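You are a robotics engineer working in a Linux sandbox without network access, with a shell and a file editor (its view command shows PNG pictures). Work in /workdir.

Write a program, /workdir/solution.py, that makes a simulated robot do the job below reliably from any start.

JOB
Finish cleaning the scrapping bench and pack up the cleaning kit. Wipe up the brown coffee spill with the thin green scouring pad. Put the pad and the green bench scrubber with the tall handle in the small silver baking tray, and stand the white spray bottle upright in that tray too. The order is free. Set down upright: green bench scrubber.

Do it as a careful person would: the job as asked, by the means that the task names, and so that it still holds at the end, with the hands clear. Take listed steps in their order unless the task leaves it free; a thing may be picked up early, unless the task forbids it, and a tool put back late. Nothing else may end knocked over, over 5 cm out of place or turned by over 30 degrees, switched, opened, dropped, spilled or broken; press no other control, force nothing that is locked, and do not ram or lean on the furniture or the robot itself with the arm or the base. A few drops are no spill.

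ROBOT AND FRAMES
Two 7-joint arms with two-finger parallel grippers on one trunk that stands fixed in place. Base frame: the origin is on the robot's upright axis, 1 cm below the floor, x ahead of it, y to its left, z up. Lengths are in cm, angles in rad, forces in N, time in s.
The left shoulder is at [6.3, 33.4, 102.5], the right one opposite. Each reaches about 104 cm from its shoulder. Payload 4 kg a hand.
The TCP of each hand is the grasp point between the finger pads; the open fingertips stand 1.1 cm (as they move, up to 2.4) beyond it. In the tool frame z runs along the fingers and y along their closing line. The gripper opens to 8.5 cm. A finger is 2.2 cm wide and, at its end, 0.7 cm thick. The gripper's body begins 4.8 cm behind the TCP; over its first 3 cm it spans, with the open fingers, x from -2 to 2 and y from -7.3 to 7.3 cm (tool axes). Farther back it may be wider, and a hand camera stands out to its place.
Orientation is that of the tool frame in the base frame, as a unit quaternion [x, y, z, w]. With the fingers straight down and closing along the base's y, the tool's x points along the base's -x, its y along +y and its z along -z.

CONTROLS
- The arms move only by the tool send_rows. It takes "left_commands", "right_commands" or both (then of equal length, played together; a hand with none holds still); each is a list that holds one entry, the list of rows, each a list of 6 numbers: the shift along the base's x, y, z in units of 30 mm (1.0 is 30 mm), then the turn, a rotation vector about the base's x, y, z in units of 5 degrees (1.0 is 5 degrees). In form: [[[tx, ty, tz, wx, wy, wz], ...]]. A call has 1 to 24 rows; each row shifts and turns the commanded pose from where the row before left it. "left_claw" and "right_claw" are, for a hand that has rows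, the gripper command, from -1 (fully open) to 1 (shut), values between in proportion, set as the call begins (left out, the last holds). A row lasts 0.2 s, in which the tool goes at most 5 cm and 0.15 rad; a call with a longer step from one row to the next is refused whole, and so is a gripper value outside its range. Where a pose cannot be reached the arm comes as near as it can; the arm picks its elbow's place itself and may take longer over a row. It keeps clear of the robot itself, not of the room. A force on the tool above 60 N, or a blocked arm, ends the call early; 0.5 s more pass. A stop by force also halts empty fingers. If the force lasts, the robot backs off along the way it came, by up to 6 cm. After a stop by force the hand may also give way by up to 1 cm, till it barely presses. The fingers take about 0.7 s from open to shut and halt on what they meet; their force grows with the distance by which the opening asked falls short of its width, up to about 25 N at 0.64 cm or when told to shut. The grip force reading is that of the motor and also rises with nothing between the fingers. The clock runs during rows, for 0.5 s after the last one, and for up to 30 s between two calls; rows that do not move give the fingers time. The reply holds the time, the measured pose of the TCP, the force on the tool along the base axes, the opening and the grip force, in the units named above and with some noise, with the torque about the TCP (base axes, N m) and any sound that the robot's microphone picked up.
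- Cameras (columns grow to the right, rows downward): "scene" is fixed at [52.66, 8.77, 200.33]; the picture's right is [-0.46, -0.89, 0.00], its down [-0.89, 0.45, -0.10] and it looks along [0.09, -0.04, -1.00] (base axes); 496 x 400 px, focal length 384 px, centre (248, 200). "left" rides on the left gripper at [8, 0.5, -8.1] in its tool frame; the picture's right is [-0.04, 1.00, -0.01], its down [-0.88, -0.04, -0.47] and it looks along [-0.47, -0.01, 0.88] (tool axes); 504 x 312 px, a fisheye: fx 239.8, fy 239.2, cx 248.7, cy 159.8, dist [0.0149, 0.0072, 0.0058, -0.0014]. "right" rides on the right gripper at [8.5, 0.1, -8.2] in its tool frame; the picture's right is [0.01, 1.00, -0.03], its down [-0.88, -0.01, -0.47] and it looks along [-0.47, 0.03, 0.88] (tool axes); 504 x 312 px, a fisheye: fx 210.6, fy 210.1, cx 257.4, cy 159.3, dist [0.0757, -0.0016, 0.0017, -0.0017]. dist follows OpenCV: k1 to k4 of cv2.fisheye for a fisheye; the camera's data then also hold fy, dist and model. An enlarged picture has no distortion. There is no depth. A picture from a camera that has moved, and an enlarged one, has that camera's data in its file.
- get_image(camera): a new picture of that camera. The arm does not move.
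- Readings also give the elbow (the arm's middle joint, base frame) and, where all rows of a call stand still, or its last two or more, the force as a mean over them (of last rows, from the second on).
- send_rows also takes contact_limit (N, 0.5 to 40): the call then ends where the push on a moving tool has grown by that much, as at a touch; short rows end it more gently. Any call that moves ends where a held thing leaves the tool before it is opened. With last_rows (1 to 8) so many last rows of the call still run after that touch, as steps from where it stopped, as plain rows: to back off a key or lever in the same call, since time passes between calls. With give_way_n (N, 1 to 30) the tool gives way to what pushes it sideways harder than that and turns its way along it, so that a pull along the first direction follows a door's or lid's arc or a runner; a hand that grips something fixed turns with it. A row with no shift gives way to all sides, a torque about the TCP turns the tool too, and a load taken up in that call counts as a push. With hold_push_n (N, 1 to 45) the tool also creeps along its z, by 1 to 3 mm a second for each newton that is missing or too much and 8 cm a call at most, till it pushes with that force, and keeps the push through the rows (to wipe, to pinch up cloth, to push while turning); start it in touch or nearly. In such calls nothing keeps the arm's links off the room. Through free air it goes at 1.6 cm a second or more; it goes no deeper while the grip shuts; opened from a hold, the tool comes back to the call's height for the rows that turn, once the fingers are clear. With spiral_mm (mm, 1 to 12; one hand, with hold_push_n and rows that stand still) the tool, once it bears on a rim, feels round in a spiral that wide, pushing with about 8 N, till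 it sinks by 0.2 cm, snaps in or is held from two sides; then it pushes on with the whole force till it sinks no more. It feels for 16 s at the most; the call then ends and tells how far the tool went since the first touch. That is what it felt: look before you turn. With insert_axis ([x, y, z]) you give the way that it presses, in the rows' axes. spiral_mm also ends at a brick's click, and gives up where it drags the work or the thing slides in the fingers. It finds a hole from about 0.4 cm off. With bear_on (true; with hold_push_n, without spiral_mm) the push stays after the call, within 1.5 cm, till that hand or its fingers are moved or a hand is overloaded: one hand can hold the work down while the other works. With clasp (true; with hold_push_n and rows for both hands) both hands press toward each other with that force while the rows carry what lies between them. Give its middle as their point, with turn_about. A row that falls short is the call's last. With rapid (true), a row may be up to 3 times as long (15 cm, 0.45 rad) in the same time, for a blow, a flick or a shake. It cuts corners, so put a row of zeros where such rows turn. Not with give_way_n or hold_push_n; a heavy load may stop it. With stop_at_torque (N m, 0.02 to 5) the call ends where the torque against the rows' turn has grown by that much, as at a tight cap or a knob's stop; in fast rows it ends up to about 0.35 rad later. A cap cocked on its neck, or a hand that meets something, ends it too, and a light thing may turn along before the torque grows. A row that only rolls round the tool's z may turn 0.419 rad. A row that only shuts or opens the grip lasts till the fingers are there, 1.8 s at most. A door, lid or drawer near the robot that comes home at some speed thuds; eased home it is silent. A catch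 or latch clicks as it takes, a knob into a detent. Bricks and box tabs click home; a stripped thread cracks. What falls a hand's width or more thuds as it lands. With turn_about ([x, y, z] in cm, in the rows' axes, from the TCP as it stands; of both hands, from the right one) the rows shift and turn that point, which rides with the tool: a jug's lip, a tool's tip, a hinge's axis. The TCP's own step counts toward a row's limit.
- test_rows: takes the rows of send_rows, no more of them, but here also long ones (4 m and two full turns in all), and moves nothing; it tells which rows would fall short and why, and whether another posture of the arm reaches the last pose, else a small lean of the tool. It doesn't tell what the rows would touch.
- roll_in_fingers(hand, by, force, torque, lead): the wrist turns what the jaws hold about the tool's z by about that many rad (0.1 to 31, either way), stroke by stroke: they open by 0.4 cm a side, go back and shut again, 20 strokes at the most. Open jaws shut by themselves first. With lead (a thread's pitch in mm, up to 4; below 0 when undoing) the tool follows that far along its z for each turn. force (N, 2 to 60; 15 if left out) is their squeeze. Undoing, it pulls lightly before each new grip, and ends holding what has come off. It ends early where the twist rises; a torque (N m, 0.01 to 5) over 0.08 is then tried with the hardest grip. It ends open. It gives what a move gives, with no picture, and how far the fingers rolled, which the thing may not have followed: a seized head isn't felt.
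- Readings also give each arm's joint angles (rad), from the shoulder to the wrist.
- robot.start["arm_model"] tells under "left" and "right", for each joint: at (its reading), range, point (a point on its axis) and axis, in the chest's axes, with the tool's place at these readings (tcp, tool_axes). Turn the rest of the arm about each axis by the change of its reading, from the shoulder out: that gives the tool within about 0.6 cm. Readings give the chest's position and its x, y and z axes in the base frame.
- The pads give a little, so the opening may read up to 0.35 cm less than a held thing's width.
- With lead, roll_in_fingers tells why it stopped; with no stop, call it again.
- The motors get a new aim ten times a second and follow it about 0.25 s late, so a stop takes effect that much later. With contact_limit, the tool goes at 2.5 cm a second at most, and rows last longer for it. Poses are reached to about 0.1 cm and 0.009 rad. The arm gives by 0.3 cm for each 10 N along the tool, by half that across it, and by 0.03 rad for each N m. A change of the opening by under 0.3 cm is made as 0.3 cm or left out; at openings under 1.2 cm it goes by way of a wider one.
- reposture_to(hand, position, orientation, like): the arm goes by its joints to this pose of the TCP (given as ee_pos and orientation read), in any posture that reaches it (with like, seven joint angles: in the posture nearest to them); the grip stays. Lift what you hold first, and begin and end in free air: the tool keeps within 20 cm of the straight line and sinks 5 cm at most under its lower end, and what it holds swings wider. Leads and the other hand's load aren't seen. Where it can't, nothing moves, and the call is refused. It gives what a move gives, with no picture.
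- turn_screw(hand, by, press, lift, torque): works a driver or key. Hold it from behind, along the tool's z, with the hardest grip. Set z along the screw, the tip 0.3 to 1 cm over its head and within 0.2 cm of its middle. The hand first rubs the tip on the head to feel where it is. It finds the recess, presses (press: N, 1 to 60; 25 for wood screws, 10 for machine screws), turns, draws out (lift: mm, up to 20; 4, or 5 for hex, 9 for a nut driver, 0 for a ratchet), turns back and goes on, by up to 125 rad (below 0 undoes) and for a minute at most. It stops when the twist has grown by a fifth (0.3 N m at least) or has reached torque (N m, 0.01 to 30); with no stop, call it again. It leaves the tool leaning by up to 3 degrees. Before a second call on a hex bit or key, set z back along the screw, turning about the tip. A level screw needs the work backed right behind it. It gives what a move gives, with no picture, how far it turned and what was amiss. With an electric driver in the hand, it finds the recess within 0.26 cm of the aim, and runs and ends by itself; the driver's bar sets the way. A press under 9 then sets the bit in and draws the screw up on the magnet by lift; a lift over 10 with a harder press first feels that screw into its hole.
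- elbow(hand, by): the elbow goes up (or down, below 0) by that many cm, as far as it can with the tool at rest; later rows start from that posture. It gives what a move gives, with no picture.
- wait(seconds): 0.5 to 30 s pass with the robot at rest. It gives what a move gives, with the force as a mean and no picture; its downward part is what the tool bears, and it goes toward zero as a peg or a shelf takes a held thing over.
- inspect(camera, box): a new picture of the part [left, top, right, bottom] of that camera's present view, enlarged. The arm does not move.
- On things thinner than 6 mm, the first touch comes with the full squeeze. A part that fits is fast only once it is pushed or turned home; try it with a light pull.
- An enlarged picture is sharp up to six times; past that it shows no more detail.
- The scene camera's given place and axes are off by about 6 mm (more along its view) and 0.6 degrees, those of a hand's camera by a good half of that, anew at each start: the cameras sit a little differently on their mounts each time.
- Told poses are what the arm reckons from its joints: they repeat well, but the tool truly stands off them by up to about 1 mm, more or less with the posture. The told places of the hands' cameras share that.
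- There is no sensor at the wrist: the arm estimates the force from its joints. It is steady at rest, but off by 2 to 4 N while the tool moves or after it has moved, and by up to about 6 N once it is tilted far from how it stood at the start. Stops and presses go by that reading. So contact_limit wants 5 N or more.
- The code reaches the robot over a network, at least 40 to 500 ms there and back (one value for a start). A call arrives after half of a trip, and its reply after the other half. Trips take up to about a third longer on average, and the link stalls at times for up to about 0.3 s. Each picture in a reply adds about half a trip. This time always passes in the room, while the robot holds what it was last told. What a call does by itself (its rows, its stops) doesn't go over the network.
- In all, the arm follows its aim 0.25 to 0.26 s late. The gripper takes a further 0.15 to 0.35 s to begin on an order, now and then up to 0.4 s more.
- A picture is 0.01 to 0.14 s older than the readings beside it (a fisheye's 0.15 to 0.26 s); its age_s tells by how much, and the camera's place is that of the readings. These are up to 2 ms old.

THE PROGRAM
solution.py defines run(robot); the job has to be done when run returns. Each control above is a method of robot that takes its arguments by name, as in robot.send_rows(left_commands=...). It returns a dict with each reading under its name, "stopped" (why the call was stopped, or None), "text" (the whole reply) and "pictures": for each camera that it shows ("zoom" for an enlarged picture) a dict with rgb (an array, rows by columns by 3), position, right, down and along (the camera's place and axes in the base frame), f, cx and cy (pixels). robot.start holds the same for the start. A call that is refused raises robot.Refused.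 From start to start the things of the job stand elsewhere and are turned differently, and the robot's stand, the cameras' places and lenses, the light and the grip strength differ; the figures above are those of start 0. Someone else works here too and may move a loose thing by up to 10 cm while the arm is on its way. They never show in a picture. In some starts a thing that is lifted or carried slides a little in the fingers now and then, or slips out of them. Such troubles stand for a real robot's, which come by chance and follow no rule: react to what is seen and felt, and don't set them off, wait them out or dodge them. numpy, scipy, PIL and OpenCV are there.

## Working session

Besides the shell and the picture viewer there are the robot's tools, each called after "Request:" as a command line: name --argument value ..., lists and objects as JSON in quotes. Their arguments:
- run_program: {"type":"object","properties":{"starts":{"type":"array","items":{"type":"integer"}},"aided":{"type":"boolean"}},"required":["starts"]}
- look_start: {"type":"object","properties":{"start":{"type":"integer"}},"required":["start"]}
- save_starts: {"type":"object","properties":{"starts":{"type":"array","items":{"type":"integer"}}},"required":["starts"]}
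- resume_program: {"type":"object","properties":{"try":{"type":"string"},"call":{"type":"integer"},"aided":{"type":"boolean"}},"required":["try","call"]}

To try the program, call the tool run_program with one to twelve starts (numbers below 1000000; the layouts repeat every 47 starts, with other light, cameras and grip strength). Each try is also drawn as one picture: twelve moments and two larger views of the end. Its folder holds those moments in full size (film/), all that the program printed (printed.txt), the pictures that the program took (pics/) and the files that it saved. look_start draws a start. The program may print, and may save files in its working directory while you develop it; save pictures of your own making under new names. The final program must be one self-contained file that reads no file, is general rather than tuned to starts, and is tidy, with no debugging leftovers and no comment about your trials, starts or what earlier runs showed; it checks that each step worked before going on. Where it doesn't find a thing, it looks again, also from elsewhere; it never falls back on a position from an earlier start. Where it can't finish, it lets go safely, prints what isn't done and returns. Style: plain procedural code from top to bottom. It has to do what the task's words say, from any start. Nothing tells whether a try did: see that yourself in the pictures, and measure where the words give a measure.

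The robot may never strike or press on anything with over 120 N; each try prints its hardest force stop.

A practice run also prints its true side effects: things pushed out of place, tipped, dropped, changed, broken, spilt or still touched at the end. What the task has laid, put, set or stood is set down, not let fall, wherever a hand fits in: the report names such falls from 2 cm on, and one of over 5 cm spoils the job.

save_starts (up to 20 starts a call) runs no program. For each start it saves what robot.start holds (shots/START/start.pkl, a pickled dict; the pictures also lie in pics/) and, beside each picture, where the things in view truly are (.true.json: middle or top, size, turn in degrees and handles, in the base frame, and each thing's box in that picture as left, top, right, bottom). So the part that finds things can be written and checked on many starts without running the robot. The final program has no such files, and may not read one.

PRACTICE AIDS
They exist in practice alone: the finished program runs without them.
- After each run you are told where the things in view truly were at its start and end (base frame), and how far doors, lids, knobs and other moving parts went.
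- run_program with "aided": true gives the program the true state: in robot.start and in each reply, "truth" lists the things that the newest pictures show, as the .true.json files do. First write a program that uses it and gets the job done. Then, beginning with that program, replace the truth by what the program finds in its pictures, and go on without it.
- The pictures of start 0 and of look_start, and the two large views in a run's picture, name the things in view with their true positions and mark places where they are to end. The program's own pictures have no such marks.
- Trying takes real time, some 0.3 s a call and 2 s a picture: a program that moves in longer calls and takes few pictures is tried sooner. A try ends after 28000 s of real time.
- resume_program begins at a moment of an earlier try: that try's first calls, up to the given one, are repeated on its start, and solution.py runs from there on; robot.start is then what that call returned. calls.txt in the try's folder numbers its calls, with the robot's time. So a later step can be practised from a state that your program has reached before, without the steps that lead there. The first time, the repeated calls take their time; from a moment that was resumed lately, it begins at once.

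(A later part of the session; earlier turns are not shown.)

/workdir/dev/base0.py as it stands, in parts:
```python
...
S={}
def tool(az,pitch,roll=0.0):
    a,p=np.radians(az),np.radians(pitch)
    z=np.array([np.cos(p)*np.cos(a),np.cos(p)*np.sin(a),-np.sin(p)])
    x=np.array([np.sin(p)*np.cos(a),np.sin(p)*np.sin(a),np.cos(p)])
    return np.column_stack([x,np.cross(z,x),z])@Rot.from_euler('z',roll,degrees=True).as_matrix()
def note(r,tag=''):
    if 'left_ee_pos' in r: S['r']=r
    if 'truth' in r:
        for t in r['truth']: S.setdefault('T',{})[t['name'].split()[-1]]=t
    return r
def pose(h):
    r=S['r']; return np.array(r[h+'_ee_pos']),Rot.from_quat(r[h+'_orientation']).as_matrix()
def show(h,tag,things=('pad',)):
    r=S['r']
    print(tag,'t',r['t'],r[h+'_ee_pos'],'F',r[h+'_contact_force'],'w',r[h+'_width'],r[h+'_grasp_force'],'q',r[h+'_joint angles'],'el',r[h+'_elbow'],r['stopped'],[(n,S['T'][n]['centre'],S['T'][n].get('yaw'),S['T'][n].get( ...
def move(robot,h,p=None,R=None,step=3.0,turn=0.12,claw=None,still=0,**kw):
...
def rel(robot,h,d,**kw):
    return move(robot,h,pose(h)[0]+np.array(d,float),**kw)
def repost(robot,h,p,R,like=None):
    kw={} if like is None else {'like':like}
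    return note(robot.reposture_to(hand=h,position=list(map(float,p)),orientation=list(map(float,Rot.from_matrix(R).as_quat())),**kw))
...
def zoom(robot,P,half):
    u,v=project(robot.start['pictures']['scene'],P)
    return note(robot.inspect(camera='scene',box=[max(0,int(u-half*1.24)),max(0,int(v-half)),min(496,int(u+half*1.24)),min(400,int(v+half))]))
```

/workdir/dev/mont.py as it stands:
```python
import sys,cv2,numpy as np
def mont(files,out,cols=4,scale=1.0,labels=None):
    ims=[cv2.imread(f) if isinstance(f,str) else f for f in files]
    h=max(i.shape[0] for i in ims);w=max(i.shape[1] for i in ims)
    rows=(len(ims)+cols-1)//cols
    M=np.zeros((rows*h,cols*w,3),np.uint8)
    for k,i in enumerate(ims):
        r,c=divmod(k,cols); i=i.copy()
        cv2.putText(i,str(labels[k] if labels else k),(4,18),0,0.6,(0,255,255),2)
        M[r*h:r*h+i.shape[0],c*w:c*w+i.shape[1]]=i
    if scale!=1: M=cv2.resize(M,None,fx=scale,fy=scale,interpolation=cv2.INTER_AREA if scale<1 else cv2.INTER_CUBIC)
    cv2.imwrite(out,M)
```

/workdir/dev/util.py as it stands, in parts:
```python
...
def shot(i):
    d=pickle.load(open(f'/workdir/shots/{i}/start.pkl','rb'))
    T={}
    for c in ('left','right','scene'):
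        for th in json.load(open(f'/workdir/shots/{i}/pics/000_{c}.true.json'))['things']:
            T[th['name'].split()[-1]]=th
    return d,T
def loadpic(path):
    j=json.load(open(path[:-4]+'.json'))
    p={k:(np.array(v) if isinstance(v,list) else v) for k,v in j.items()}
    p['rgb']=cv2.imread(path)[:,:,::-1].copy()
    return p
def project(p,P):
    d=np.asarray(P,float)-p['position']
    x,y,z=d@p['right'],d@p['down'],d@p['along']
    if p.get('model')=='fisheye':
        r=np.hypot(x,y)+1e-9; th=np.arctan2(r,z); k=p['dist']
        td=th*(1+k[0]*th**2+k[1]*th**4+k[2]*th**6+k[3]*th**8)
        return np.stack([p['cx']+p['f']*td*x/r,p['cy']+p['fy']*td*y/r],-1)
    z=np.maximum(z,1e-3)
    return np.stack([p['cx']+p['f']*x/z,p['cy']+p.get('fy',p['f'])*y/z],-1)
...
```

View /workdir/dev/m0.png

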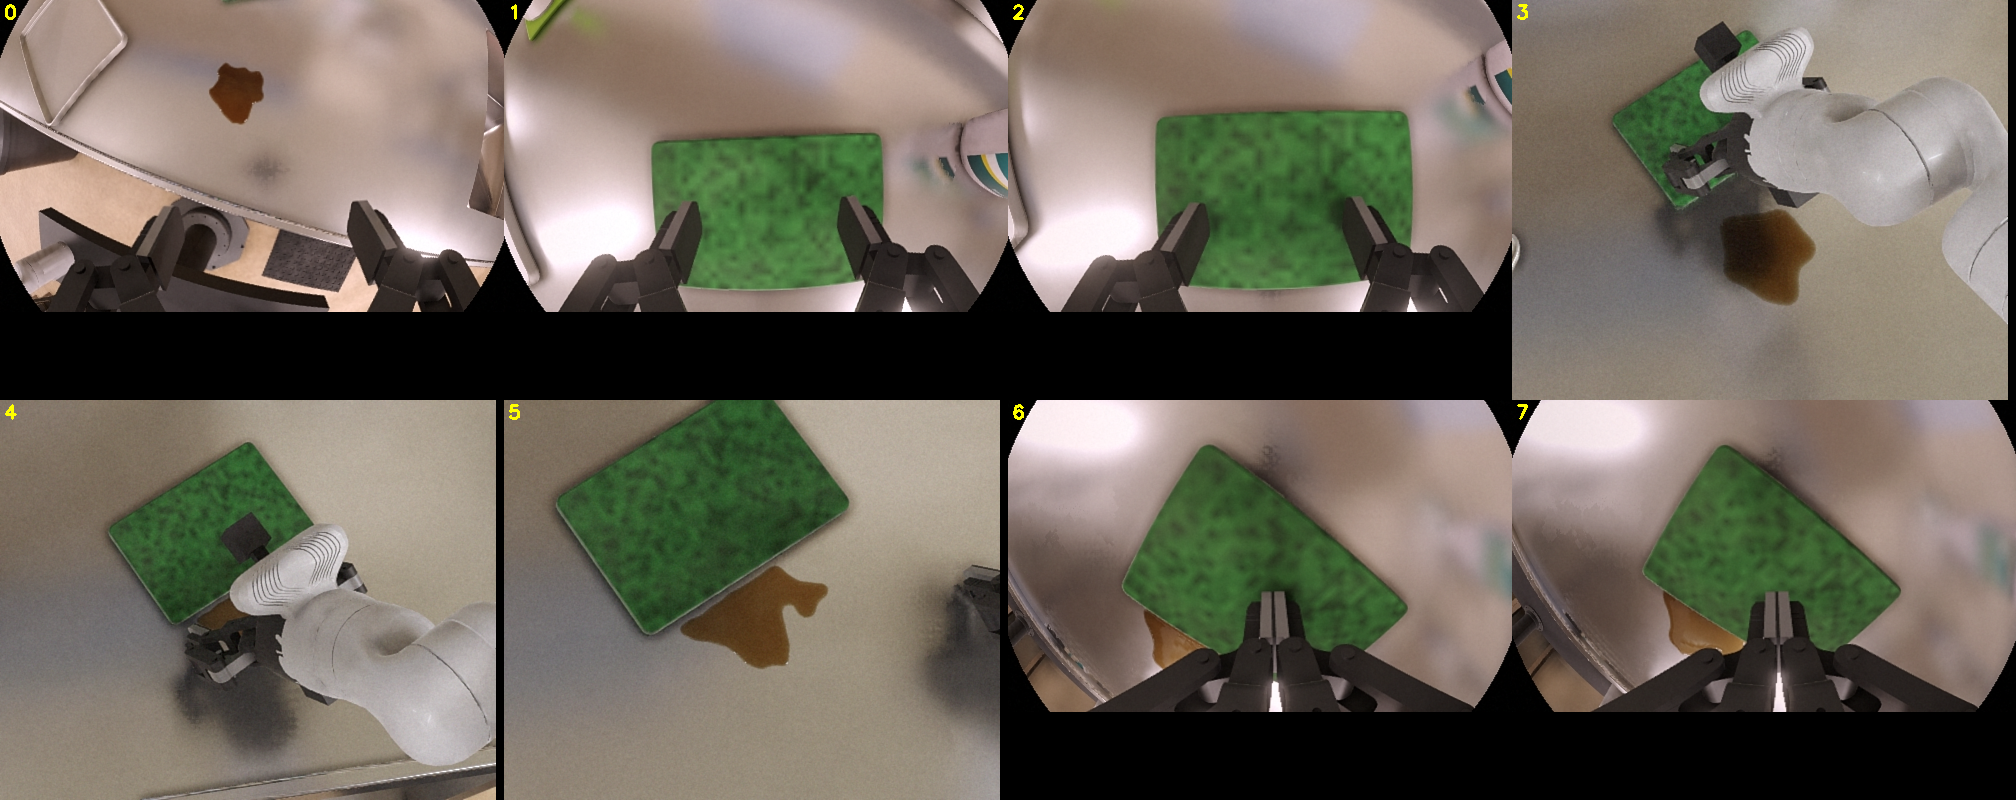

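```bash
cd /workdir/dev; cat >> base0.py <<'E'
def trial(robot,h,tag,d,**kw):
    p0=pose(h)[0]; c0=np.array(S['T']['pad']['centre']); t=time.time(); t0=S['r']['t']
    r=rel(robot,h,d,**kw)
    p1=pose(h)[0]; c1=np.array(S['T']['pad']['centre'])
    print(tag,d,kw,'hand',np.round(p1-p0,1),'pad',np.round(c1-c0,1),'yaw',S['T']['pad']['yaw'],'z',p1[2],'F',r[h+'_contact_force'],r[h+'_width'],(r['stopped'] or '')[:75],'sim %.1f real %.1f'%(r['t']-t0,time.time()-t))
def press(robot,h,R,claw,lim=6):
    rel(robot,h,[0,0,2.0],claw=claw)
    c=np.array(S['T']['pad']['centre'])
    move(robot,h,c+[0,0,3.3 if claw>0 else 2.8],R)
    f=S['r'][h+'_contact_force']
    r=rel(robot,h,[0,0,-2],step=0.25,contact_limit=lim)
    print('press',f,r[h+'_contact_force'],r[h+'_ee_pos'],c)
E
cat base0.py - > ../solution.py <<'E'
def run(robot):
    note(robot.start); h='right'
    note(robot.get_image(camera=h))
    R=tool(20,65)
    press(robot,h,R,-0.7)
    trial(robot,h,'a',[-6,0,0],step=0.5)
    trial(robot,h,'a',[-6,-3,0],step=1.5)
    press(robot,h,R,-0.7)
    trial(robot,h,'b',[0,-6,0],step=1,hold_push_n=6)
    trial(robot,h,'b',[0,-6,0],step=1,hold_push_n=6)
    trial(robot,h,'b',[-6,0,0],step=1,hold_push_n=6)
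    trial(robot,h,'b',[6,0,0],step=1,hold_push_n=6)
    R=tool(20,90)
    press(robot,h,R,-0.7)
    trial(robot,h,'c',[-6,0,0],step=1,hold_push_n=6)
    trial(robot,h,'c',[-6,0,0],step=1,hold_push_n=6)
    trial(robot,h,'c',[0,-6,0],step=1,hold_push_n=6)
    trial(robot,h,'c',[6,0,0],step=1,hold_push_n=6)
    press(robot,h,R,0.8)
    trial(robot,h,'d',[-6,0,0],step=1,hold_push_n=6)
    trial(robot,h,'d',[0,6,0],step=1,hold_push_n=6)
    trial(robot,h,'d',[6,0,0],step=1,hold_push_n=6)
    R=tool(20,40)
    press(robot,h,R,-0.7)
    trial(robot,h,'e',[6,0,0],step=1)
    trial(robot,h,'e',[0,-6,0],step=1)
    trial(robot,h,'e',[-6,0,0],step=1)
E
cat ../runs/004_start4/calls.txt | head -5
```

```text
1 8.4 s reposture_to
2 8.7 s get_image
3 12.3 s send_rows
4 12.6 s get_image
5 15.8 s send_rows
```

Request:
resume_program --try "004_start4" --call 4 --aided true

```text
start 4: the program ran to its end; ended at 69 s after 32 calls; force stops 0; side effects: scouring pad is still touched; picture: runs/005_start4/film.png
truly, at the start (base frame, cm): scouring pad middle [81.5, -12.7, 93.1], turned 112.0 degrees; baking tray middle [65.8, 24.0, 93.6], turned 52.0 degrees; bench scrubber middle [95.6, 23.7, 102.8], turned -118.0 degrees; sanitiser bottle middle [91.4, -30.4, 106.1], turned -92.0 degrees
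truly, at the end (base frame, cm): scouring pad middle [70.4, -27.5, 93.0], turned 115.0 degrees; baking tray middle [65.8, 24.0, 93.6], turned 52.0 degrees; bench scrubber middle [95.6, 23.7, 102.8], turned -118.0 degrees; sanitiser bottle middle [91.4, -30.4, 106.1], turned -92.0 degrees; sanitiser bottle trigger middle [91.6, -26.7, 115.2], turned to -0.0 degrees (shut 0.0, open 20.0)
truly, parts that move: sanitiser bottle trigger turns from 0 (shut) to 20 (open) degrees: -0 at the start, -0 to -0 on the way, -0 at the end
3
a [-6, -3, 0] {'step': 1.5} hand [-5.9 -2.9 -0. ] pad [-3.9 -1.8  0. ] yaw 111.0 z 95.19 F [3.3, 0.2, 3.6] 7.25  sim 1.8 real 4.4
press [0.9, -0.6, 0.1] [1.8, -2.8, 2.8] [72.54, -14.62, 95.24] [ 72.5 -14.6  93.1]
b [0, -6, 0] {'step': 1, 'hold_push_n': 6} hand [ 0.3 -5.7 -0.2] pad [ 0.2 -3.7  0. ] yaw 112.0 z 95.08 F [2.4, 2.2, 5.1] 7.32  sim 2.0 real 5.2
b [0, -6, 0] {'step': 1, 'hold_push_n': 6} hand [ 0.2 -5.9 -0.1] pad [ 0.  -4.6 -0.1] yaw 111.0 z 94.97 F [3.4, 3.2, 10.4] 7.35  sim 1.9 real 4.9
b [-6, 0, 0] {'step': 1, 'hold_push_n': 6} hand [-1.3 -0.4  0.2] pad [-1.5 -0.4  0.1] yaw 111.0 z 95.16 F [1.4, -3.9, 4.5] 7.25 stopped in row 3 (right hand): the held thing left the tool; the commanded  sim 1.3 real 3.3
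b [6, 0, 0] {'step': 1, 'hold_push_n': 6} hand [5.9 0.  0.2] pad [3.4 0.3 0.1] yaw 111.0 z 95.33 F [0.7, -1.1, 3.1] 7.25  sim 2.0 real 5.2
press [2.9, -0.7, -1.3] [3.6, 0.1, 2.4] [74.54, -23.05, 94.91] [ 74.6 -23.   93.1]
c [-6, 0, 0] {'step': 1, 'hold_push_n': 6} hand [-5.9 -0.  -0.1] pad [-4.1 -0.3  0. ] yaw 111.0 z 94.77 F [5.9, -2.0, 7.3] 7.28  sim 1.9 real 5.2
c [-6, 0, 0] {'step': 1, 'hold_push_n': 6} hand [-6.1  0.1  0. ] pad [-4.  -0.2  0. ] yaw 111.0 z 94.8 F [5.6, -1.1, 5.7] 7.28  sim 2.0 real 5.5
c [0, -6, 0] {'step': 1, 'hold_push_n': 6} hand [-0.1 -5.8 -0. ] pad [-0.2 -3.8  0. ] yaw 111.0 z 94.78 F [2.2, 1.4, 6.5] 7.32  sim 1.9 real 5.8
c [6, 0, 0] {'step': 1, 'hold_push_n': 6} hand [ 6.  -0.2  0.1] pad [3.9 0.1 0. ] yaw 111.0 z 94.86 F [0.1, -0.9, 6.7] 7.28  sim 1.9 real 5.2
press [2.9, -0.5, -0.8] [3.8, -1.2, 2.2] [70.28, -27.2, 95.85] [ 70.2 -27.2  93.1]
d [-6, 0, 0] {'step': 1, 'hold_push_n': 6} hand [-6.  -0.  -0.2] pad [-3.4 -0.1  0. ] yaw 111.0 z 95.68 F [5.6, -0.5, 6.8] 0.81  sim 1.9 real 5.4
d [0, 6, 0] {'step': 1, 'hold_push_n': 6} hand [-0.1  5.9  0. ] pad [0.2 3.6 0. ] yaw 111.0 z 95.68 F [0.8, -5.2, 5.8] 0.81  sim 2.0 real 5.6
d [6, 0, 0] {'step': 1, 'hold_push_n': 6} hand [6.  0.2 0.1] pad [3.7 0.3 0. ] yaw 111.0 z 95.77 F [3.0, -2.2, 4.5] 0.78  sim 2.0 real 5.5
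press [0.7, -0.6, 2.3] [0.4, -1.5, 3.7] [70.69, -23.44, 95.18] [ 70.7 -23.4  93.1]
e [6, 0, 0] {'step': 1} hand [ 5.9 -0.  -0. ] pad [ 4.2 -0.1  0. ] yaw 114.0 z 95.16 F [0.0, -0.7, 4.6] 7.32  sim 1.9 real 5.2
e [0, -6, 0] {'step': 1} hand [ 0.1 -6.   0. ] pad [-0.2 -3.7  0. ] yaw 116.0 z 95.17 F [2.1, -0.2, 3.6] 7.28  sim 2.0 real 5.1
e [-6, 0, 0] {'step': 1} hand [-6. -0.  0.] pad [-4.2 -0.3  0. ] yaw 115.0 z 95.18 F [1.2, -0.8, 4.0] 7.32  sim 2.0 real 5.5
```

```bash
cd /workdir; cat $(ls -d runs/* | tail -1)/printed.txt
```

```text
press [1.7, -0.8, 0.9] [0.8, -2.2, 1.9] [81.53, -12.67, 95.21] [ 81.5 -12.7  93.1]
a [-6, 0, 0] {'step': 0.5} hand [-6.  0. -0.] pad [-4.9  0.   0. ] yaw 112.0 z 95.2 F [4.1, -1.0, 3.2] 7.25  sim 3.1 real 7.3
a [-6, -3, 0] {'step': 1.5} hand [-5.9 -2.9 -0. ] pad [-3.9 -1.8  0. ] yaw 111.0 z 95.19 F [3.3, 0.2, 3.6] 7.25  sim 1.8 real 4.4
press [0.9, -0.6, 0.1] [1.8, -2.8, 2.8] [72.54, -14.62, 95.24] [ 72.5 -14.6  93.1]
b [0, -6, 0] {'step': 1, 'hold_push_n': 6} hand [ 0.3 -5.7 -0.2] pad [ 0.2 -3.7  0. ] yaw 112.0 z 95.08 F [2.4, 2.2, 5.1] 7.32  sim 2.0 real 5.2
b [0, -6, 0] {'step': 1, 'hold_push_n': 6} hand [ 0.2 -5.9 -0.1] pad [ 0.  -4.6 -0.1] yaw 111.0 z 94.97 F [3.4, 3.2, 10.4] 7.35  sim 1.9 real 4.9
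b [-6, 0, 0] {'step': 1, 'hold_push_n': 6} hand [-1.3 -0.4  0.2] pad [-1.5 -0.4  0.1] yaw 111.0 z 95.16 F [1.4, -3.9, 4.5] 7.25 stopped in row 3 (right hand): the held thing left the tool; the commanded  sim 1.3 real 3.3
b [6, 0, 0] {'step': 1, 'hold_push_n': 6} hand [5.9 0.  0.2] pad [3.4 0.3 0.1] yaw 111.0 z 95.33 F [0.7, -1.1, 3.1] 7.25  sim 2.0 real 5.2
press [2.9, -0.7, -1.3] [3.6, 0.1, 2.4] [74.54, -23.05, 94.91] [ 74.6 -23.   93.1]
c [-6, 0, 0] {'step': 1, 'hold_push_n': 6} hand [-5.9 -0.  -0.1] pad [-4.1 -0.3  0. ] yaw 111.0 z 94.77 F [5.9, -2.0, 7.3] 7.28  sim 1.9 real 5.2
c [-6, 0, 0] {'step': 1, 'hold_push_n': 6} hand [-6.1  0.1  0. ] pad [-4.  -0.2  0. ] yaw 111.0 z 94.8 F [5.6, -1.1, 5.7] 7.28  sim 2.0 real 5.5
c [0, -6, 0] {'step': 1, 'hold_push_n': 6} hand [-0.1 -5.8 -0. ] pad [-0.2 -3.8  0. ] yaw 111.0 z 94.78 F [2.2, 1.4, 6.5] 7.32  sim 1.9 real 5.8
c [6, 0, 0] {'step': 1, 'hold_push_n': 6} hand [ 6.  -0.2  0.1] pad [3.9 0.1 0. ] yaw 111.0 z 94.86 F [0.1, -0.9, 6.7] 7.28  sim 1.9 real 5.2
press [2.9, -0.5, -0.8] [3.8, -1.2, 2.2] [70.28, -27.2, 95.85] [ 70.2 -27.2  93.1]
d [-6, 0, 0] {'step': 1, 'hold_push_n': 6} hand [-6.  -0.  -0.2] pad [-3.4 -0.1  0. ] yaw 111.0 z 95.68 F [5.6, -0.5, 6.8] 0.81  sim 1.9 real 5.4
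d [0, 6, 0] {'step': 1, 'hold_push_n': 6} hand [-0.1  5.9  0. ] pad [0.2 3.6 0. ] yaw 111.0 z 95.68 F [0.8, -5.2, 5.8] 0.81  sim 2.0 real 5.6
d [6, 0, 0] {'step': 1, 'hold_push_n': 6} hand [6.  0.2 0.1] pad [3.7 0.3 0. ] yaw 111.0 z 95.77 F [3.0, -2.2, 4.5] 0.78  sim 2.0 real 5.5
press [0.7, -0.6, 2.3] [0.4, -1.5, 3.7] [70.69, -23.44, 95.18] [ 70.7 -23.4  93.1]
e [6, 0, 0] {'step': 1} hand [ 5.9 -0.  -0. ] pad [ 4.2 -0.1  0. ] yaw 114.0 z 95.16 F [0.0, -0.7, 4.6] 7.32  sim 1.9 real 5.2
e [0, -6, 0] {'step': 1} hand [ 0.1 -6.   0. ] pad [-0.2 -3.7  0. ] yaw 116.0 z 95.17 F [2.1, -0.2, 3.6] 7.28  sim 2.0 real 5.1
e [-6, 0, 0] {'step': 1} hand [-6. -0.  0.] pad [-4.2 -0.3  0. ] yaw 115.0 z 95.18 F [1.2, -0.8, 4.0] 7.32  sim 2.0 real 5.5
```

```bash
cd /workdir/dev; cat >> util.py <<'E'
def ray(p,uv):
    uv=np.asarray(uv,float)
    x=(uv[...,0]-p['cx'])/p['f'];y=(uv[...,1]-p['cy'])/p.get('fy',p['f'])
    if p.get('model')=='fisheye':
        td=np.hypot(x,y)+1e-9;th=td.copy();k=p['dist']
        for _ in range(20): th=td/(1+k[0]*th**2+k[1]*th**4+k[2]*th**6+k[3]*th**8)
        x,y,z=np.sin(th)*x/td,np.sin(th)*y/td,np.cos(th)
    else: z=np.ones_like(x)
    d=x[...,None]*p['right']+y[...,None]*p['down']+z[...,None]*p['along']
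    return d/np.linalg.norm(d,axis=-1,keepdims=True)
def tri(obs):
    A=np.zeros((3,3));b=np.zeros(3)
    for p,uv in obs:
        d=ray(p,uv);M=np.eye(3)-np.outer(d,d);A+=M;b+=M@p['position']
    return np.linalg.solve(A,b)
def plane(p,o,ex,ey,xr,yr,res):
    xs=np.arange(xr[0],xr[1],res);ys=np.arange(yr[1],yr[0],-res)
    X,Y=np.meshgrid(xs,ys)
    uv=project(p,np.asarray(o)+X[...,None]*np.asarray(ex)+Y[...,None]*np.asarray(ey)).astype(np.float32)-0.5
    im=cv2.remap(p['rgb'],uv[...,0],uv[...,1],cv2.INTER_CUBIC)[:,:,::-1].copy()
    return im
def grid(im,xr,yr,res,step=1):
    o=im.copy()
    for x in range(int(np.ceil(xr[0])),int(xr[1])+1,step):
        u=int(round((x-xr[0])/res)); cv2.line(o,(u,0),(u,im.shape[0]),(255,0,0) if x%5 else (0,0,255),1); cv2.putText(im,str(x),(u+1,im.shape[0]-3),0,0.35,(0,255,255))
    for y in range(int(np.ceil(yr[0])),int(yr[1])+1,step):
        v=int(round((yr[1]-y)/res)); cv2.line(o,(0,v),(im.shape[1],v),(255,0,0) if y%5 else (0,0,255),1); cv2.putText(im,str(y),(1,v-1),0,0.35,(0,255,255))
    return cv2.addWeighted(im,.75,o,.25,0)
E
python3 -c "
from util import *
p='../runs/003_start0/pics/'
L,R,Sc,Z,Z2=[loadpic(p+f) for f in ('014_left.png','015_right.png','016_scene.png','011_zoom.png','009_zoom.png')]
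print('cab front right corner',tri([(L,(62,243)),(R,(186,239))]))
print('cab back right corner',tri([(L,(102,166)),(R,(203,162)),(Z,(156,451))]))
print('door gap',tri([(R,(303,240)),(Sc,(238,61))]))
print('soap spout',tri([(L,(47,103)),(R,(132,100))]), tri([(Z,(50,295)),(R,(131,93))]))
print('poster corner',tri([(Z,(233,250)),(Z2,(22,255))]))
"

```

```text
cab front right corner [ 76.70994015 -30.29529156 145.90616831]
cab back right corner [105.71022116 -31.01373967 145.54281947]
door gap [ 77.05957028  -2.8061154  144.55940822]
soap spout [116.98056181 -55.79897671 125.83057234] [ 99.69068816 -45.56144165 118.20794538]
poster corner [106.84782496 -17.57872149 110.26444712]
```

```bash
cd /workdir/dev; cat >> base0.py <<'E'
def fproject(p,P):
    d=np.asarray(P,float)-p['position']
    x,y,z=d@p['right'],d@p['down'],d@p['along']
    r=np.hypot(x,y)+1e-9; th=np.arctan2(r,z); k=p['dist']
    td=th*(1+k[0]*th**2+k[1]*th**4+k[2]*th**6+k[3]*th**8)
    return np.stack([p['cx']+p['f']*td*x/r,p['cy']+p['fy']*td*y/r],-1)
def hzoom(robot,h,pic,P,rad):
    u,v=fproject(pic,P); half=pic['f']*rad/np.linalg.norm(np.array(P)-pic['position'])
    box=[max(0,int(u-half)),max(0,int(v-half)),min(504,int(u+half)),min(312,int(v+half))]
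    try:
        r=note(robot.inspect(camera=h,box=box)); z=r['pictures']['zoom']
        print('zoom',h,box,r['text'],z['rgb'].shape,z['f'],z['cx'],z['cy'],z['along'],pic['along'])
    except robot.Refused as e: print('refused',box,e)
E
cat base0.py - > ../solution.py <<'E'
def run(robot):
    note(robot.start)
    B=[91.4,-30.4,106.1];C=[95.6,23.7,102.8];T=[65.8,24.0,93.6]
    t=time.time()
    repost(robot,'right',[58,-30,117],tool(0,5),like=[0,0,0,2.0,0,-0.5,0]); show('right','repost'); print(time.time()-t)
    p=robot.get_image(camera='right')['pictures']['right']
    hzoom(robot,'right',p,B,15); hzoom(robot,'right',p,[91.4,-30.4,114],7); hzoom(robot,'right',p,C,13); hzoom(robot,'right',p,T,20)
    repost(robot,'left',[60,42,116],tool(-28,10),like=[0,0,0,2.0,0,-0.5,0]); show('left','repost'); print(time.time()-t)
    p=robot.get_image(camera='left')['pictures']['left']
    hzoom(robot,'left',p,C,12); hzoom(robot,'left',p,B,15)
    move(robot,'left',[62,24,112],tool(0,60)); show('left','tray')
    p=robot.get_image(camera='left')['pictures']['left']
    hzoom(robot,'left',p,T,17)
    move(robot,'right',[85,-52,110],tool(75,10)); show('right','side')
    p=robot.get_image(camera='right')['pictures']['right']
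    hzoom(robot,'right',p,B,15)
    move(robot,'right',[65,-52,112],tool(45,10)); show('right','side')
    move(robot,'right',[70,-10,110],tool(45,0),claw=0.8); show('right','flat')
    zoom(robot,[62,-18,110],70)
    move(robot,'right',claw=-1,still=3)
    zoom(robot,[62,-18,110],70)
    move(robot,'right',None,tool(45,0,90),turn=0.4,claw=0.8); show('right','rolled')
    zoom(robot,[62,-18,110],70)
    move(robot,'left',[45,0,108],tool(-20,70)); show('left','edge')
    p=robot.get_image(camera='left')['pictures']['left']
    hzoom(robot,'left',p,[44,0,92.6],6)
    move(robot,'left',[35,0,105],tool(-20,30)); show('left','edge')
    p=robot.get_image(camera='left')['pictures']['left']
    hzoom(robot,'left',p,[44,-2,92.6],6)
    zoom(robot,[44,-20,92.6],40)
    print(time.time()-t)
E
```

```text
(no output)
```

Request:
run_program --starts '[4]' --aided true

```text
start 4: the program ran to its end; ended at 52 s after 30 calls; force stops 0; side effects: scouring pad was laid on the spill, not wiped over it; picture: runs/006_start4/film.png
truly, at the start (base frame, cm): scouring pad middle [81.5, -12.7, 93.1], turned 112.0 degrees; baking tray middle [65.8, 24.0, 93.6], turned 52.0 degrees; bench scrubber middle [95.6, 23.7, 102.8], turned -118.0 degrees; sanitiser bottle middle [91.4, -30.4, 106.1], turned -92.0 degrees
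truly, at the end (base frame, cm): scouring pad middle [81.5, -12.7, 93.1], turned 112.0 degrees; baking tray middle [65.8, 24.0, 93.6], turned 52.0 degrees; bench scrubber middle [95.6, 23.7, 102.8], turned -118.0 degrees; sanitiser bottle middle [91.4, -30.4, 106.1], turned -92.0 degrees; sanitiser bottle trigger middle [91.6, -26.7, 115.2], turned to -0.0 degrees (shut 0.0, open 20.0)
truly, parts that move: sanitiser bottle trigger turns from 0 (shut) to 20 (open) degrees: -0 at the start, -0 to -0 on the way, -0 at the end; rinse tap lever turns from 0 (shut) to 60 (open) degrees: -0 at the start, -0 to -0 on the way, -0 at the end
.97, 115.97] F [-3.7, 1.7, 1.8] w 8.53 0.1 q [0.023, 0.422, 0.99, 2.035, 1.333, -1.566, -0.904] el [23.8, 33.41, 140.6] None [('pad', [81.5, -12.7, 93.1], 112.0, 0)]
43.08771061897278
zoom left [190, 69, 301, 181] 4.29 times; it has an f, cx and cy of its own (504, 504, 3) 1041.0 275.2 351.6 [ 0.7535 -0.422  -0.5042] [ 0.7534 -0.4221 -0.5042]
zoom left [357, 55, 440, 139] 3.82 times; it has an f, cx and cy of its own (504, 504, 3) 925.1 -432.0 494.3 [ 0.7535 -0.422  -0.5041] [ 0.7534 -0.4221 -0.5042]
tray t 25.7 [62.0, 24.1, 112.04] F [-1.4, 1.0, 1.0] w 8.53 0.1 q [1.1, 0.756, 1.791, 1.484, 2.114, -1.34, -2.567] el [20.48, 7.49, 132.71] None [('pad', [81.5, -12.7, 93.1], 112.0, 0)]
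zoom left [110, 37, 386, 312] 1.39 times; it has an f, cx and cy of its own (504, 504, 3) 336.8 257.5 190.9 [ 0.1625 -0.0197 -0.9865] [ 0.1622 -0.0183 -0.9866]
side t 30.8 [79.9, -47.81, 111.37] F [2.3, -1.5, 1.4] w 8.53 0.0 q [-0.613, 1.365, 0.049, 0.033, 1.667, -1.702, -1.719] el [39.4, -57.1, 111.1] None [('pad', [81.5, -12.7, 93.1], 112.0, 0)]
zoom right [159, 16, 393, 250] 1.71 times; it has an f, cx and cy of its own (504, 504, 3) 411.6 191.4 287.4 [ 0.3843  0.7771 -0.4985] [ 0.3841  0.7768 -0.4992]
side t 34.4 [65.05, -52.1, 111.91] F [1.3, -0.6, 2.6] w 8.53 0.1 q [-0.691, 0.745, 0.246, 1.377, 1.625, -1.641, -1.021] el [27.7, -51.71, 133.29] None [('pad', [81.5, -12.7, 93.1], 112.0, 0)]
flat t 38.3 [70.03, -9.81, 109.96] F [2.1, -0.2, 1.1] w 0.93 0.1 q [-0.007, 0.639, -0.051, 1.929, 0.845, -1.141, -0.398] el [31.01, -33.7, 136.31] None [('pad', [81.5, -12.7, 93.1], 112.0, 0)]
rolled t 43.5 [70.03, -9.99, 110.01] F [2.0, -1.0, 2.4] w 0.78 0.1 q [-0.637, 0.977, -1.107, 1.904, 0.714, -0.588, -1.272] el [33.29, -54.31, 126.51] None [('pad', [81.5, -12.7, 93.1], 112.0, 0)]
edge t 46.8 [44.94, -0.06, 107.94] F [-1.5, 1.0, 1.8] w 8.53 0.2 q [1.663, 0.846, 1.869, 1.539, 2.175, -1.494, -2.714] el [4.4, 1.1, 129.91] None [('pad', [81.5, -12.7, 93.1], 112.0, 0)]
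zoom left [196, 138, 305, 247] 4.31 times; it has an f, cx and cy of its own (504, 504, 3) 1045.7 251.8 38.1 [-0.0136 -0.008  -0.9999] [-0.0135 -0.0075 -0.9999]
edge t 50.7 [35.0, 0.06, 104.99] F [-2.9, 1.2, 2.0] w 8.53 0.0 q [2.588, 0.761, 1.897, 2.375, 1.758, -0.182, -2.491] el [-18.3, 16.41, 132.61] None [('pad', [81.5, -12.7, 93.1], 112.0, 0)]
zoom left [182, 138, 291, 247] 4.28 times; it has an f, cx and cy of its own (504, 504, 3) 1037.5 318.4 37.5 [ 0.5889 -0.2384 -0.7723] [ 0.5891 -0.2383 -0.7722]
105.22643208503723
```

```bash
cd /workdir; D=$(ls -d runs/* | tail -1); head -12 $D/printed.txt | cut -c1-250; cd dev; python3 -c "
from util import *
f=sorted(glob.glob('../$D/pics/*.png'))[3:]
mont(f,'m0.png',cols=5,scale=0.8,labels=[os.path.basename(x)[:-4] for x in f])"
```

```text
repost t 8.3 [57.98, -29.91, 116.98] F [0.6, -0.5, 2.7] w 8.53 0.1 q [-0.01, 0.058, -0.154, 2.429, -0.194, -0.84, 0.133] el [8.3, -33.61, 144.49] None [('pad', [81.5, -12.7, 93.1], 112.0, 0)]
15.202852249145508
zoom right [186, 64, 346, 224] 2.87 times; it has an f, cx and cy of its own (504, 504, 3) 689.4 205.7 260.8 [ 0.9018  0.0437 -0.43  ] [ 0.9016  0.0438 -0.4304]
zoom right [225, 63, 305, 143] 5.92 times; it has an f, cx and cy of its own (504, 504, 3) 1423.0 170.9 525.4 [ 0.9019  0.0438 -0.4297] [ 0.9016  0.0438 -0.4304]
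zoom right [23, 111, 108, 196] 2.75 times; it has an f, cx and cy of its own (504, 504, 3) 660.0 954.6 222.2 [ 0.9019  0.0438 -0.4297] [ 0.9016  0.0438 -0.4304]
zoom right [0, 178, 88, 312] 1.05 times; it has an f, cx and cy of its own (504, 504, 3) 253.5 543.5 -39.9 [ 0.9018  0.0438 -0.4298] [ 0.9016  0.0438 -0.4304]
repost t 21.9 [60.0, 41.97, 115.97] F [-3.7, 1.7, 1.8] w 8.53 0.1 q [0.023, 0.422, 0.99, 2.035, 1.333, -1.566, -0.904] el [23.8, 33.41, 140.6] None [('pad', [81.5, -12.7, 93.1], 112.0, 0)]
43.08771061897278
zoom left [190, 69, 301, 181] 4.29 times; it has an f, cx and cy of its own (504, 504, 3) 1041.0 275.2 351.6 [ 0.7535 -0.422  -0.5042] [ 0.7534 -0.4221 -0.5042]
zoom left [357, 55, 440, 139] 3.82 times; it has an f, cx and cy of its own (504, 504, 3) 925.1 -432.0 494.3 [ 0.7535 -0.422  -0.5041] [ 0.7534 -0.4221 -0.5042]
tray t 25.7 [62.0, 24.1, 112.04] F [-1.4, 1.0, 1.0] w 8.53 0.1 q [1.1, 0.756, 1.791, 1.484, 2.114, -1.34, -2.567] el [20.48, 7.49, 132.71] None [('pad', [81.5, -12.7, 93.1], 112.0, 0)]
zoom left [110, 37, 386, 312] 1.39 times; it has an f, cx and cy of its own (504, 504, 3) 336.8 257.5 190.9 [ 0.1625 -0.0197 -0.9865] [ 0.1622 -0.0183 -0.9866]
```

View /workdir/dev/m0.png

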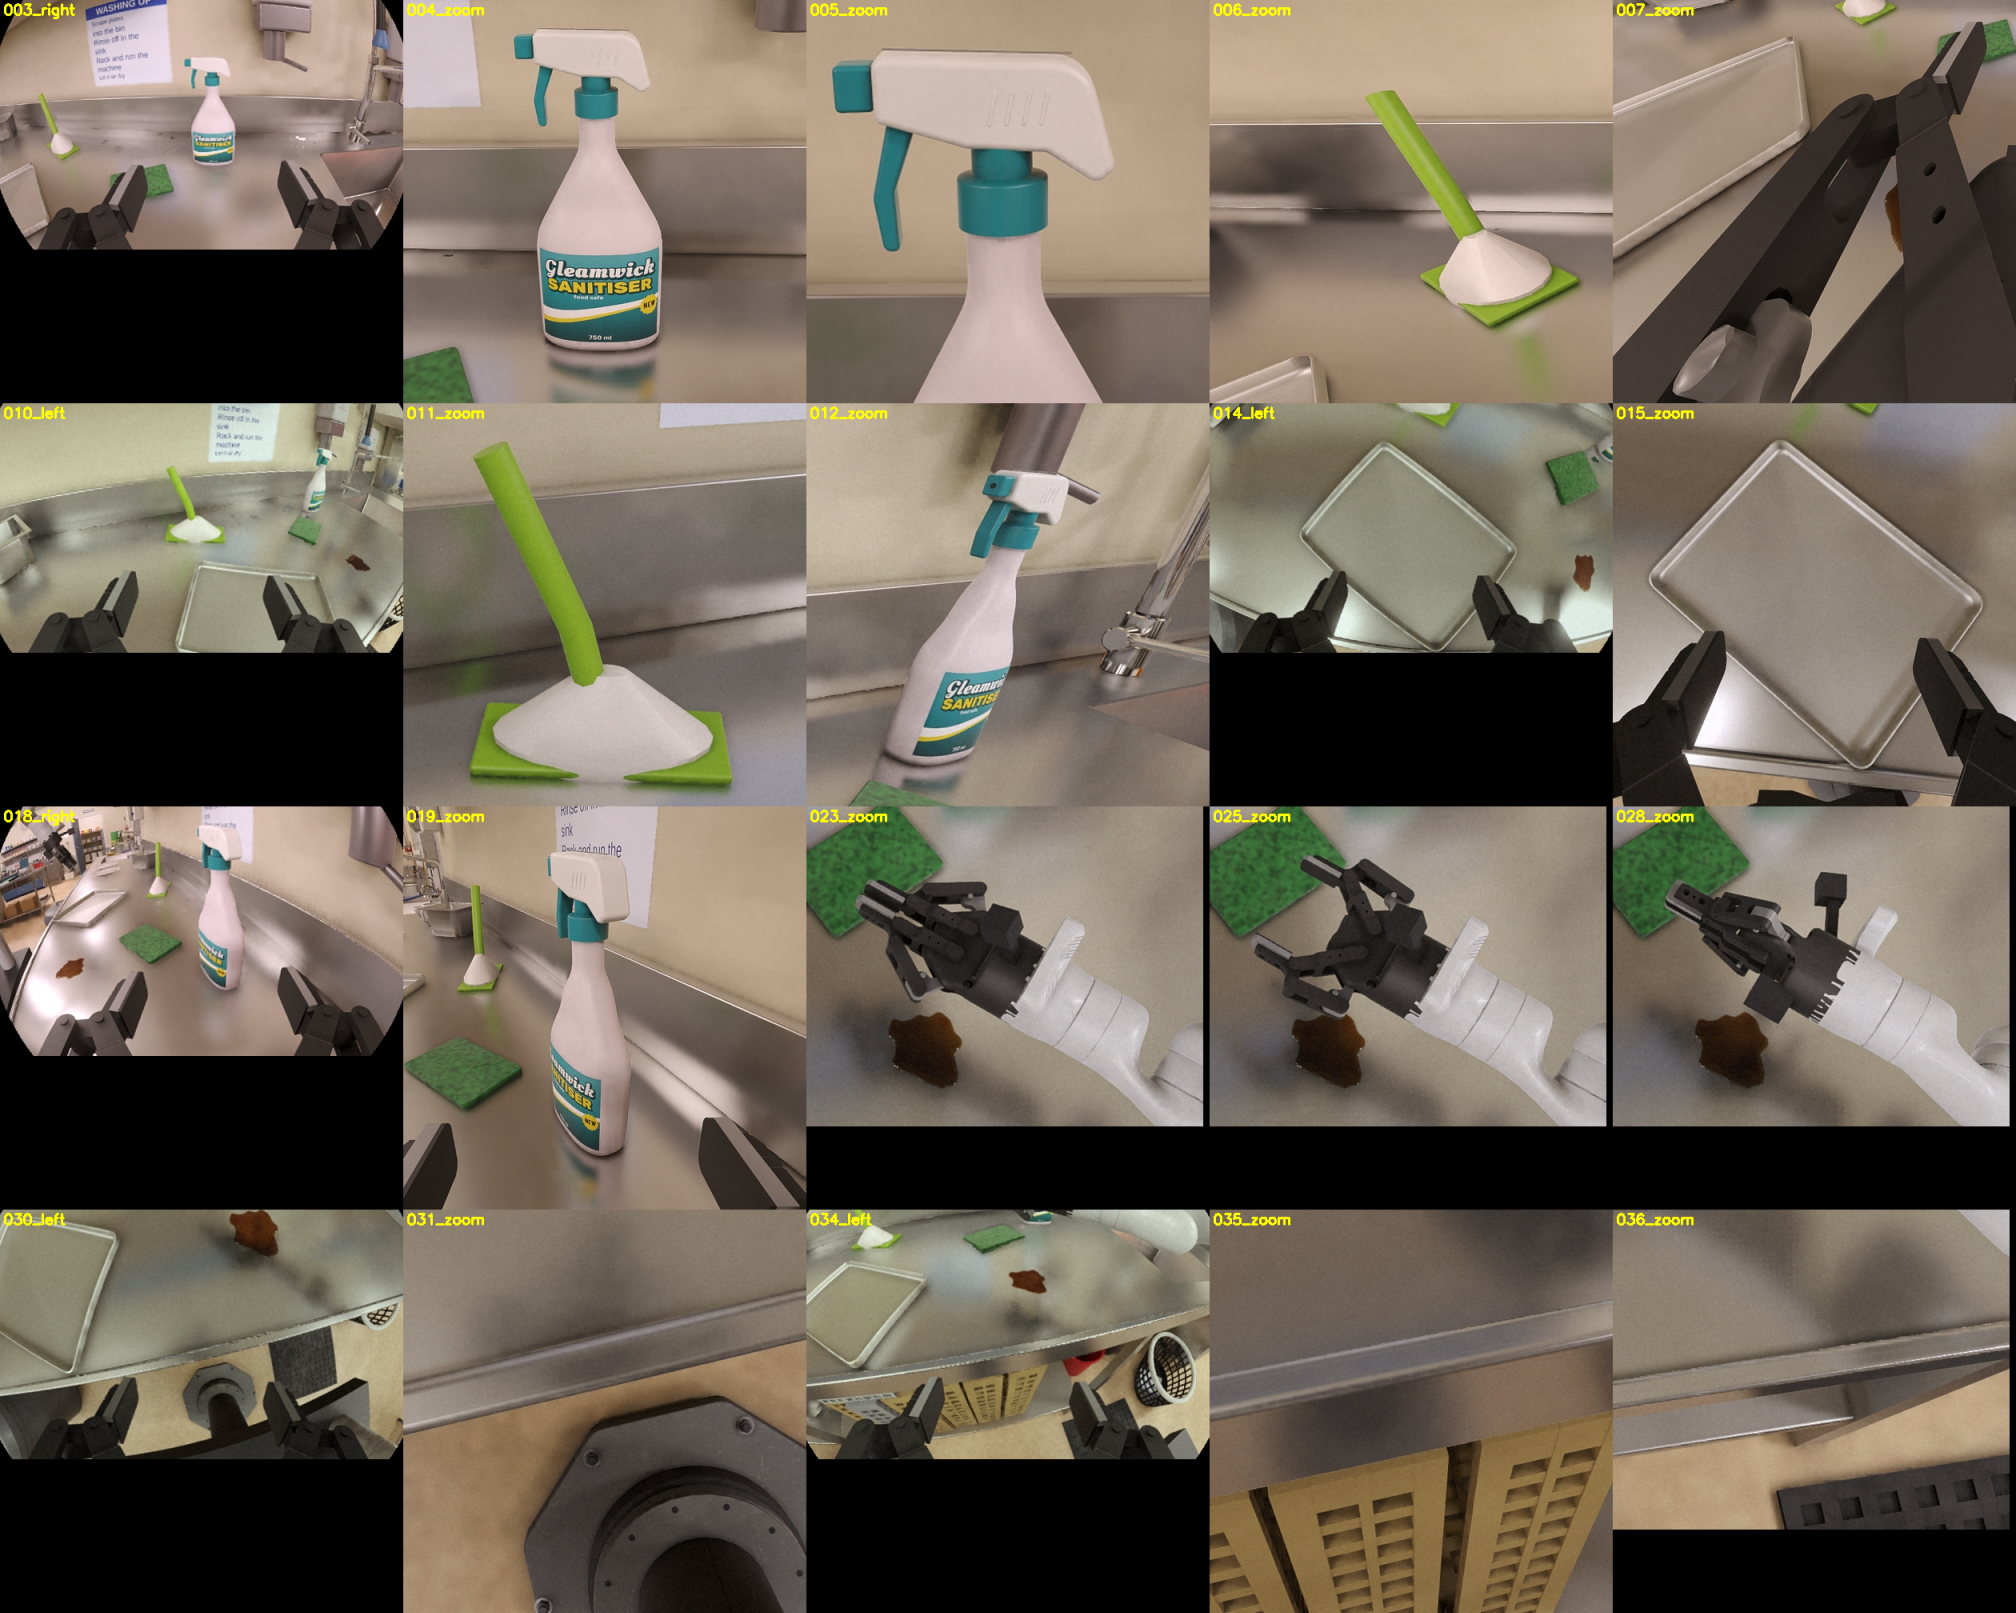

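```bash
cd /workdir/dev; python3 -c "
from util import *
p='../runs/006_start4/pics/'
def ax(y): y=np.radians(y); return np.array([np.cos(y),np.sin(y),0])
a=grid(plane(loadpic(p+'004_zoom.png'),[91.4,-30.4,92.6],ax(-92),[0,0,1],(-8,8),(-1,29),0.04),(-8,8),(-1,29),0.04)
b=grid(plane(loadpic(p+'011_zoom.png'),[95.6,23.7,92.6],ax(-118),[0,0,1],(-11,10),(-1,23),0.04),(-11,10),(-1,23),0.04)
c=grid(plane(loadpic(p+'015_zoom.png'),[65.8,24,92.7],ax(52),ax(142),(-18,18),(-14,14),0.045),(-18,18),(-14,14),0.045)
H=max(x.shape[0] for x in (a,b,c))
top=np.hstack([np.pad(x,((0,H-x.shape[0]),(0,0),(0,0))) for x in (a,b,c)])
g=[grid(plane(loadpic(p+f),[70,-9.9,110],ax(45),ax(135),(-26,4),(-12,12),0.052),(-26,4),(-12,12),0.052,2) for f in ('023_zoom.png','025_zoom.png','028_zoom.png')]
bot=np.hstack(g)
W=max(top.shape[1],bot.shape[1])
cv2.imwrite('m0.png',np.vstack([np.pad(x,((0,0),(0,W-x.shape[1]),(0,0))) for x in (top,bot)]))
"
cat > kin0.py <<'E'
from util import *
from scipy.spatial.transform import Rotation as Rot
import re
def fk(m,q):
    R=np.eye(3);t=np.array([0,0,102.48]);P=[];A=[]
    for p,a,d in zip(np.array(m['point']),np.array(m['axis']),q-np.array(m['at'])):
        P.append(R@p+t);A.append(R@a)
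        Q=Rot.from_rotvec(a/np.linalg.norm(a)*d).as_matrix()
        t=t+R@(p-Q@p);R=R@Q
    return np.array(P),np.array(A),R@np.array(m['tcp'])+t,R@np.array(m['tool_axes']).T
def track(m,q,p1,R1,n=40,W=np.ones(7)):
    _,_,p0,R0=fk(m,q);w=Rot.from_matrix(R1@R0.T).as_rotvec()
    for s in np.linspace(0,1,n+1)[1:]:
        p=p0+s*(p1-p0);R=Rot.from_rotvec(s*w).as_matrix()@R0
        for _ in range(3):
            P,A,t,Rc=fk(m,q)
            J=np.vstack([np.cross(A,t-P).T/100,A.T])*W;e=np.r_[(p-t)/100,Rot.from_matrix(R@Rc.T).as_rotvec()]
            q=q+W*(J.T@np.linalg.solve(J@J.T+1e-5*np.eye(6),e))
    return q
if __name__=='__main__':
  d,T=shot(4)
  np.set_printoptions(precision=2,suppress=True,linewidth=200)
  for run,hands in (('006_start4',{'repost':None,'tray':'left','edge':'left'}),('004_start4',{})):
    last={};k=0
    for l in open(f'../runs/{run}/printed.txt'):
        mm=re.search(r'^(\w+).* t [\d.]+ (\[.*?\]).* q (\[.*?\]) el (\[.*?\])',l)
        if not mm: continue
        h=hands.get(mm[1],'right')
        if h is None: h=['right','left'][k];k+=1
        q=np.array(eval(mm[3]));m=d['arm_model'][h]
        P,A,t,R=fk(m,q)
        if h in last:
            qq=track(m,last[h],t,R); print(h,mm[1],'fkerr',t-eval(mm[2]),'q',q,'pred',qq,'elbow err',fk(m,qq)[0][3]-P[3])
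        last[h]=q
E
python3 kin0.py
```

```text
left tray fkerr [ 0.01 -0.05  0.03] q [ 1.1   0.76  1.79  1.48  2.11 -1.34 -2.57] pred [ 1.02  0.39  1.18  1.48  2.69 -0.99 -2.95] elbow err [-4.9  11.86  8.45]
right side fkerr [ 0.04 -0.01 -0.05] q [-0.61  1.36  0.05  0.03  1.67 -1.7  -1.72] pred [-0.61  1.35  0.02  0.06  1.7  -1.7  -1.7 ] elbow err [-0.09  0.05  0.47]
right side fkerr [-0.02 -0.01  0.01] q [-0.69  0.74  0.25  1.38  1.62 -1.64 -1.02] pred [-0.77  0.74  0.11  1.37  1.69 -1.57 -1.03] elbow err [-1.62 -1.42  0.21]
right flat fkerr [-0.02 -0.04 -0.12] q [-0.01  0.64 -0.05  1.93  0.84 -1.14 -0.4 ] pred [-0.    0.64 -0.05  1.93  0.84 -1.14 -0.4 ] elbow err [-0.    0.06  0.  ]
right rolled fkerr [ 0.01 -0.02  0.08] q [-0.64  0.98 -1.11  1.9   0.71 -0.59 -1.27] pred [-0.26  0.68 -0.42  1.92  0.86 -0.97 -1.81] elbow err [-2.03 13.92  8.86]
left edge fkerr [ 0.03 -0.03  0.01] q [ 1.66  0.85  1.87  1.54  2.17 -1.49 -2.71] pred [ 1.66  0.85  1.87  1.54  2.17 -1.5  -2.71] elbow err [ 0.04 -0.11 -0.12]
left edge fkerr [ 0.02 -0.    0.05] q [ 2.59  0.76  1.9   2.38  1.76 -0.18 -2.49] pred [ 2.34  1.24  2.23  2.37  1.64 -0.88 -2.4 ] elbow err [ -2.26 -13.24 -16.92]
right above fkerr [0.01 0.05 0.04] q [ 0.23  0.94 -0.03  0.69 -0.04  1.07  0.15] pred [ 0.25  0.94  0.05  0.7  -0.12  1.08  0.18] elbow err [-0.22  0.85  0.03]
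right touch fkerr [ 0.    0.01 -0.02] q [ 0.23  0.94 -0.04  0.75 -0.04  1.01  0.15] pred [ 0.23  0.94 -0.03  0.75 -0.04  1.01  0.15] elbow err [-0.    0.02  0.  ]
right still fkerr [ 0.    0.01 -0.02] q [ 0.23  0.94 -0.04  0.75 -0.04  1.01  0.15] pred [ 0.23  0.94 -0.04  0.75 -0.04  1.01  0.15] elbow err [0. 0. 0.]
right hold fkerr [-0.05  0.12 -0.07] q [ 0.23  0.95 -0.04  0.75 -0.04  1.    0.15] pred [ 0.23  0.95 -0.04  0.75 -0.03  1.    0.15] elbow err [ 0. -0. -0.]
right drag fkerr [ 0.01  0.06 -0.03] q [ 0.26  0.75 -0.03  1.18 -0.02  0.76  0.12] pred [ 0.26  0.75 -0.03  1.18 -0.02  0.76  0.12] elbow err [-0.    0.01  0.  ]
right drag fkerr [-0.01  0.08 -0.  ] q [ 0.28  0.65 -0.03  1.36 -0.01  0.67  0.09] pred [ 0.28  0.65 -0.03  1.36 -0.01  0.67  0.09] elbow err [-0.01  0.02  0.  ]
right drag fkerr [-0.07  0.02  0.  ] q [ 0.35  0.41 -0.01  1.79  0.02  0.48  0.01] pred [ 0.35  0.41 -0.01  1.79  0.02  0.48  0.02] elbow err [-0.01  0.02  0.  ]
right drag fkerr [0.03 0.01 0.01] q [-0.27  0.38 -0.24  1.86 -0.2   0.49  0.59] pred [-0.26  0.37 -0.24  1.86 -0.2   0.49  0.6 ] elbow err [0.   0.06 0.01]
right turn fkerr [-0.06 -0.01 -0.04] q [-0.55  0.56 -0.52  1.61 -0.17  0.86  1.27] pred [-0.55  0.56 -0.52  1.61 -0.17  0.86  1.28] elbow err [0.   0.02 0.01]
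right up fkerr [-0.01  0.07  0.  ] q [-0.55  0.52 -0.53  1.56 -0.18  0.94  1.25] pred [-0.55  0.52 -0.53  1.56 -0.18  0.94  1.25] elbow err [-0.   -0.01 -0.  ]
right above fkerr [-0.02 -0.02 -0.05] q [ 0.23  0.89 -0.26  0.74  0.2   1.54  0.65] pred [ 0.23  0.89 -0.26  0.74  0.2   1.54  0.65] elbow err [ 0.01 -0.02 -0.  ]
right touch fkerr [0.04 0.01 0.  ] q [ 0.22  0.89 -0.26  0.81  0.2   1.46  0.64] pred [ 0.22  0.89 -0.26  0.81  0.2   1.46  0.64] elbow err [ 0. -0. -0.]
right pinch fkerr [0.   0.04 0.01] q [ 0.22  0.89 -0.26  0.78  0.2   1.49  0.64] pred [ 0.22  0.89 -0.26  0.78  0.2   1.49  0.64] elbow err [ 0. -0. -0.]
right up fkerr [-0.03 -0.02 -0.06] q [ 0.23  0.88 -0.26  0.73  0.2   1.55  0.65] pred [ 0.23  0.88 -0.26  0.73  0.2   1.55  0.65] elbow err [ 0.01 -0.02 -0.01]
```

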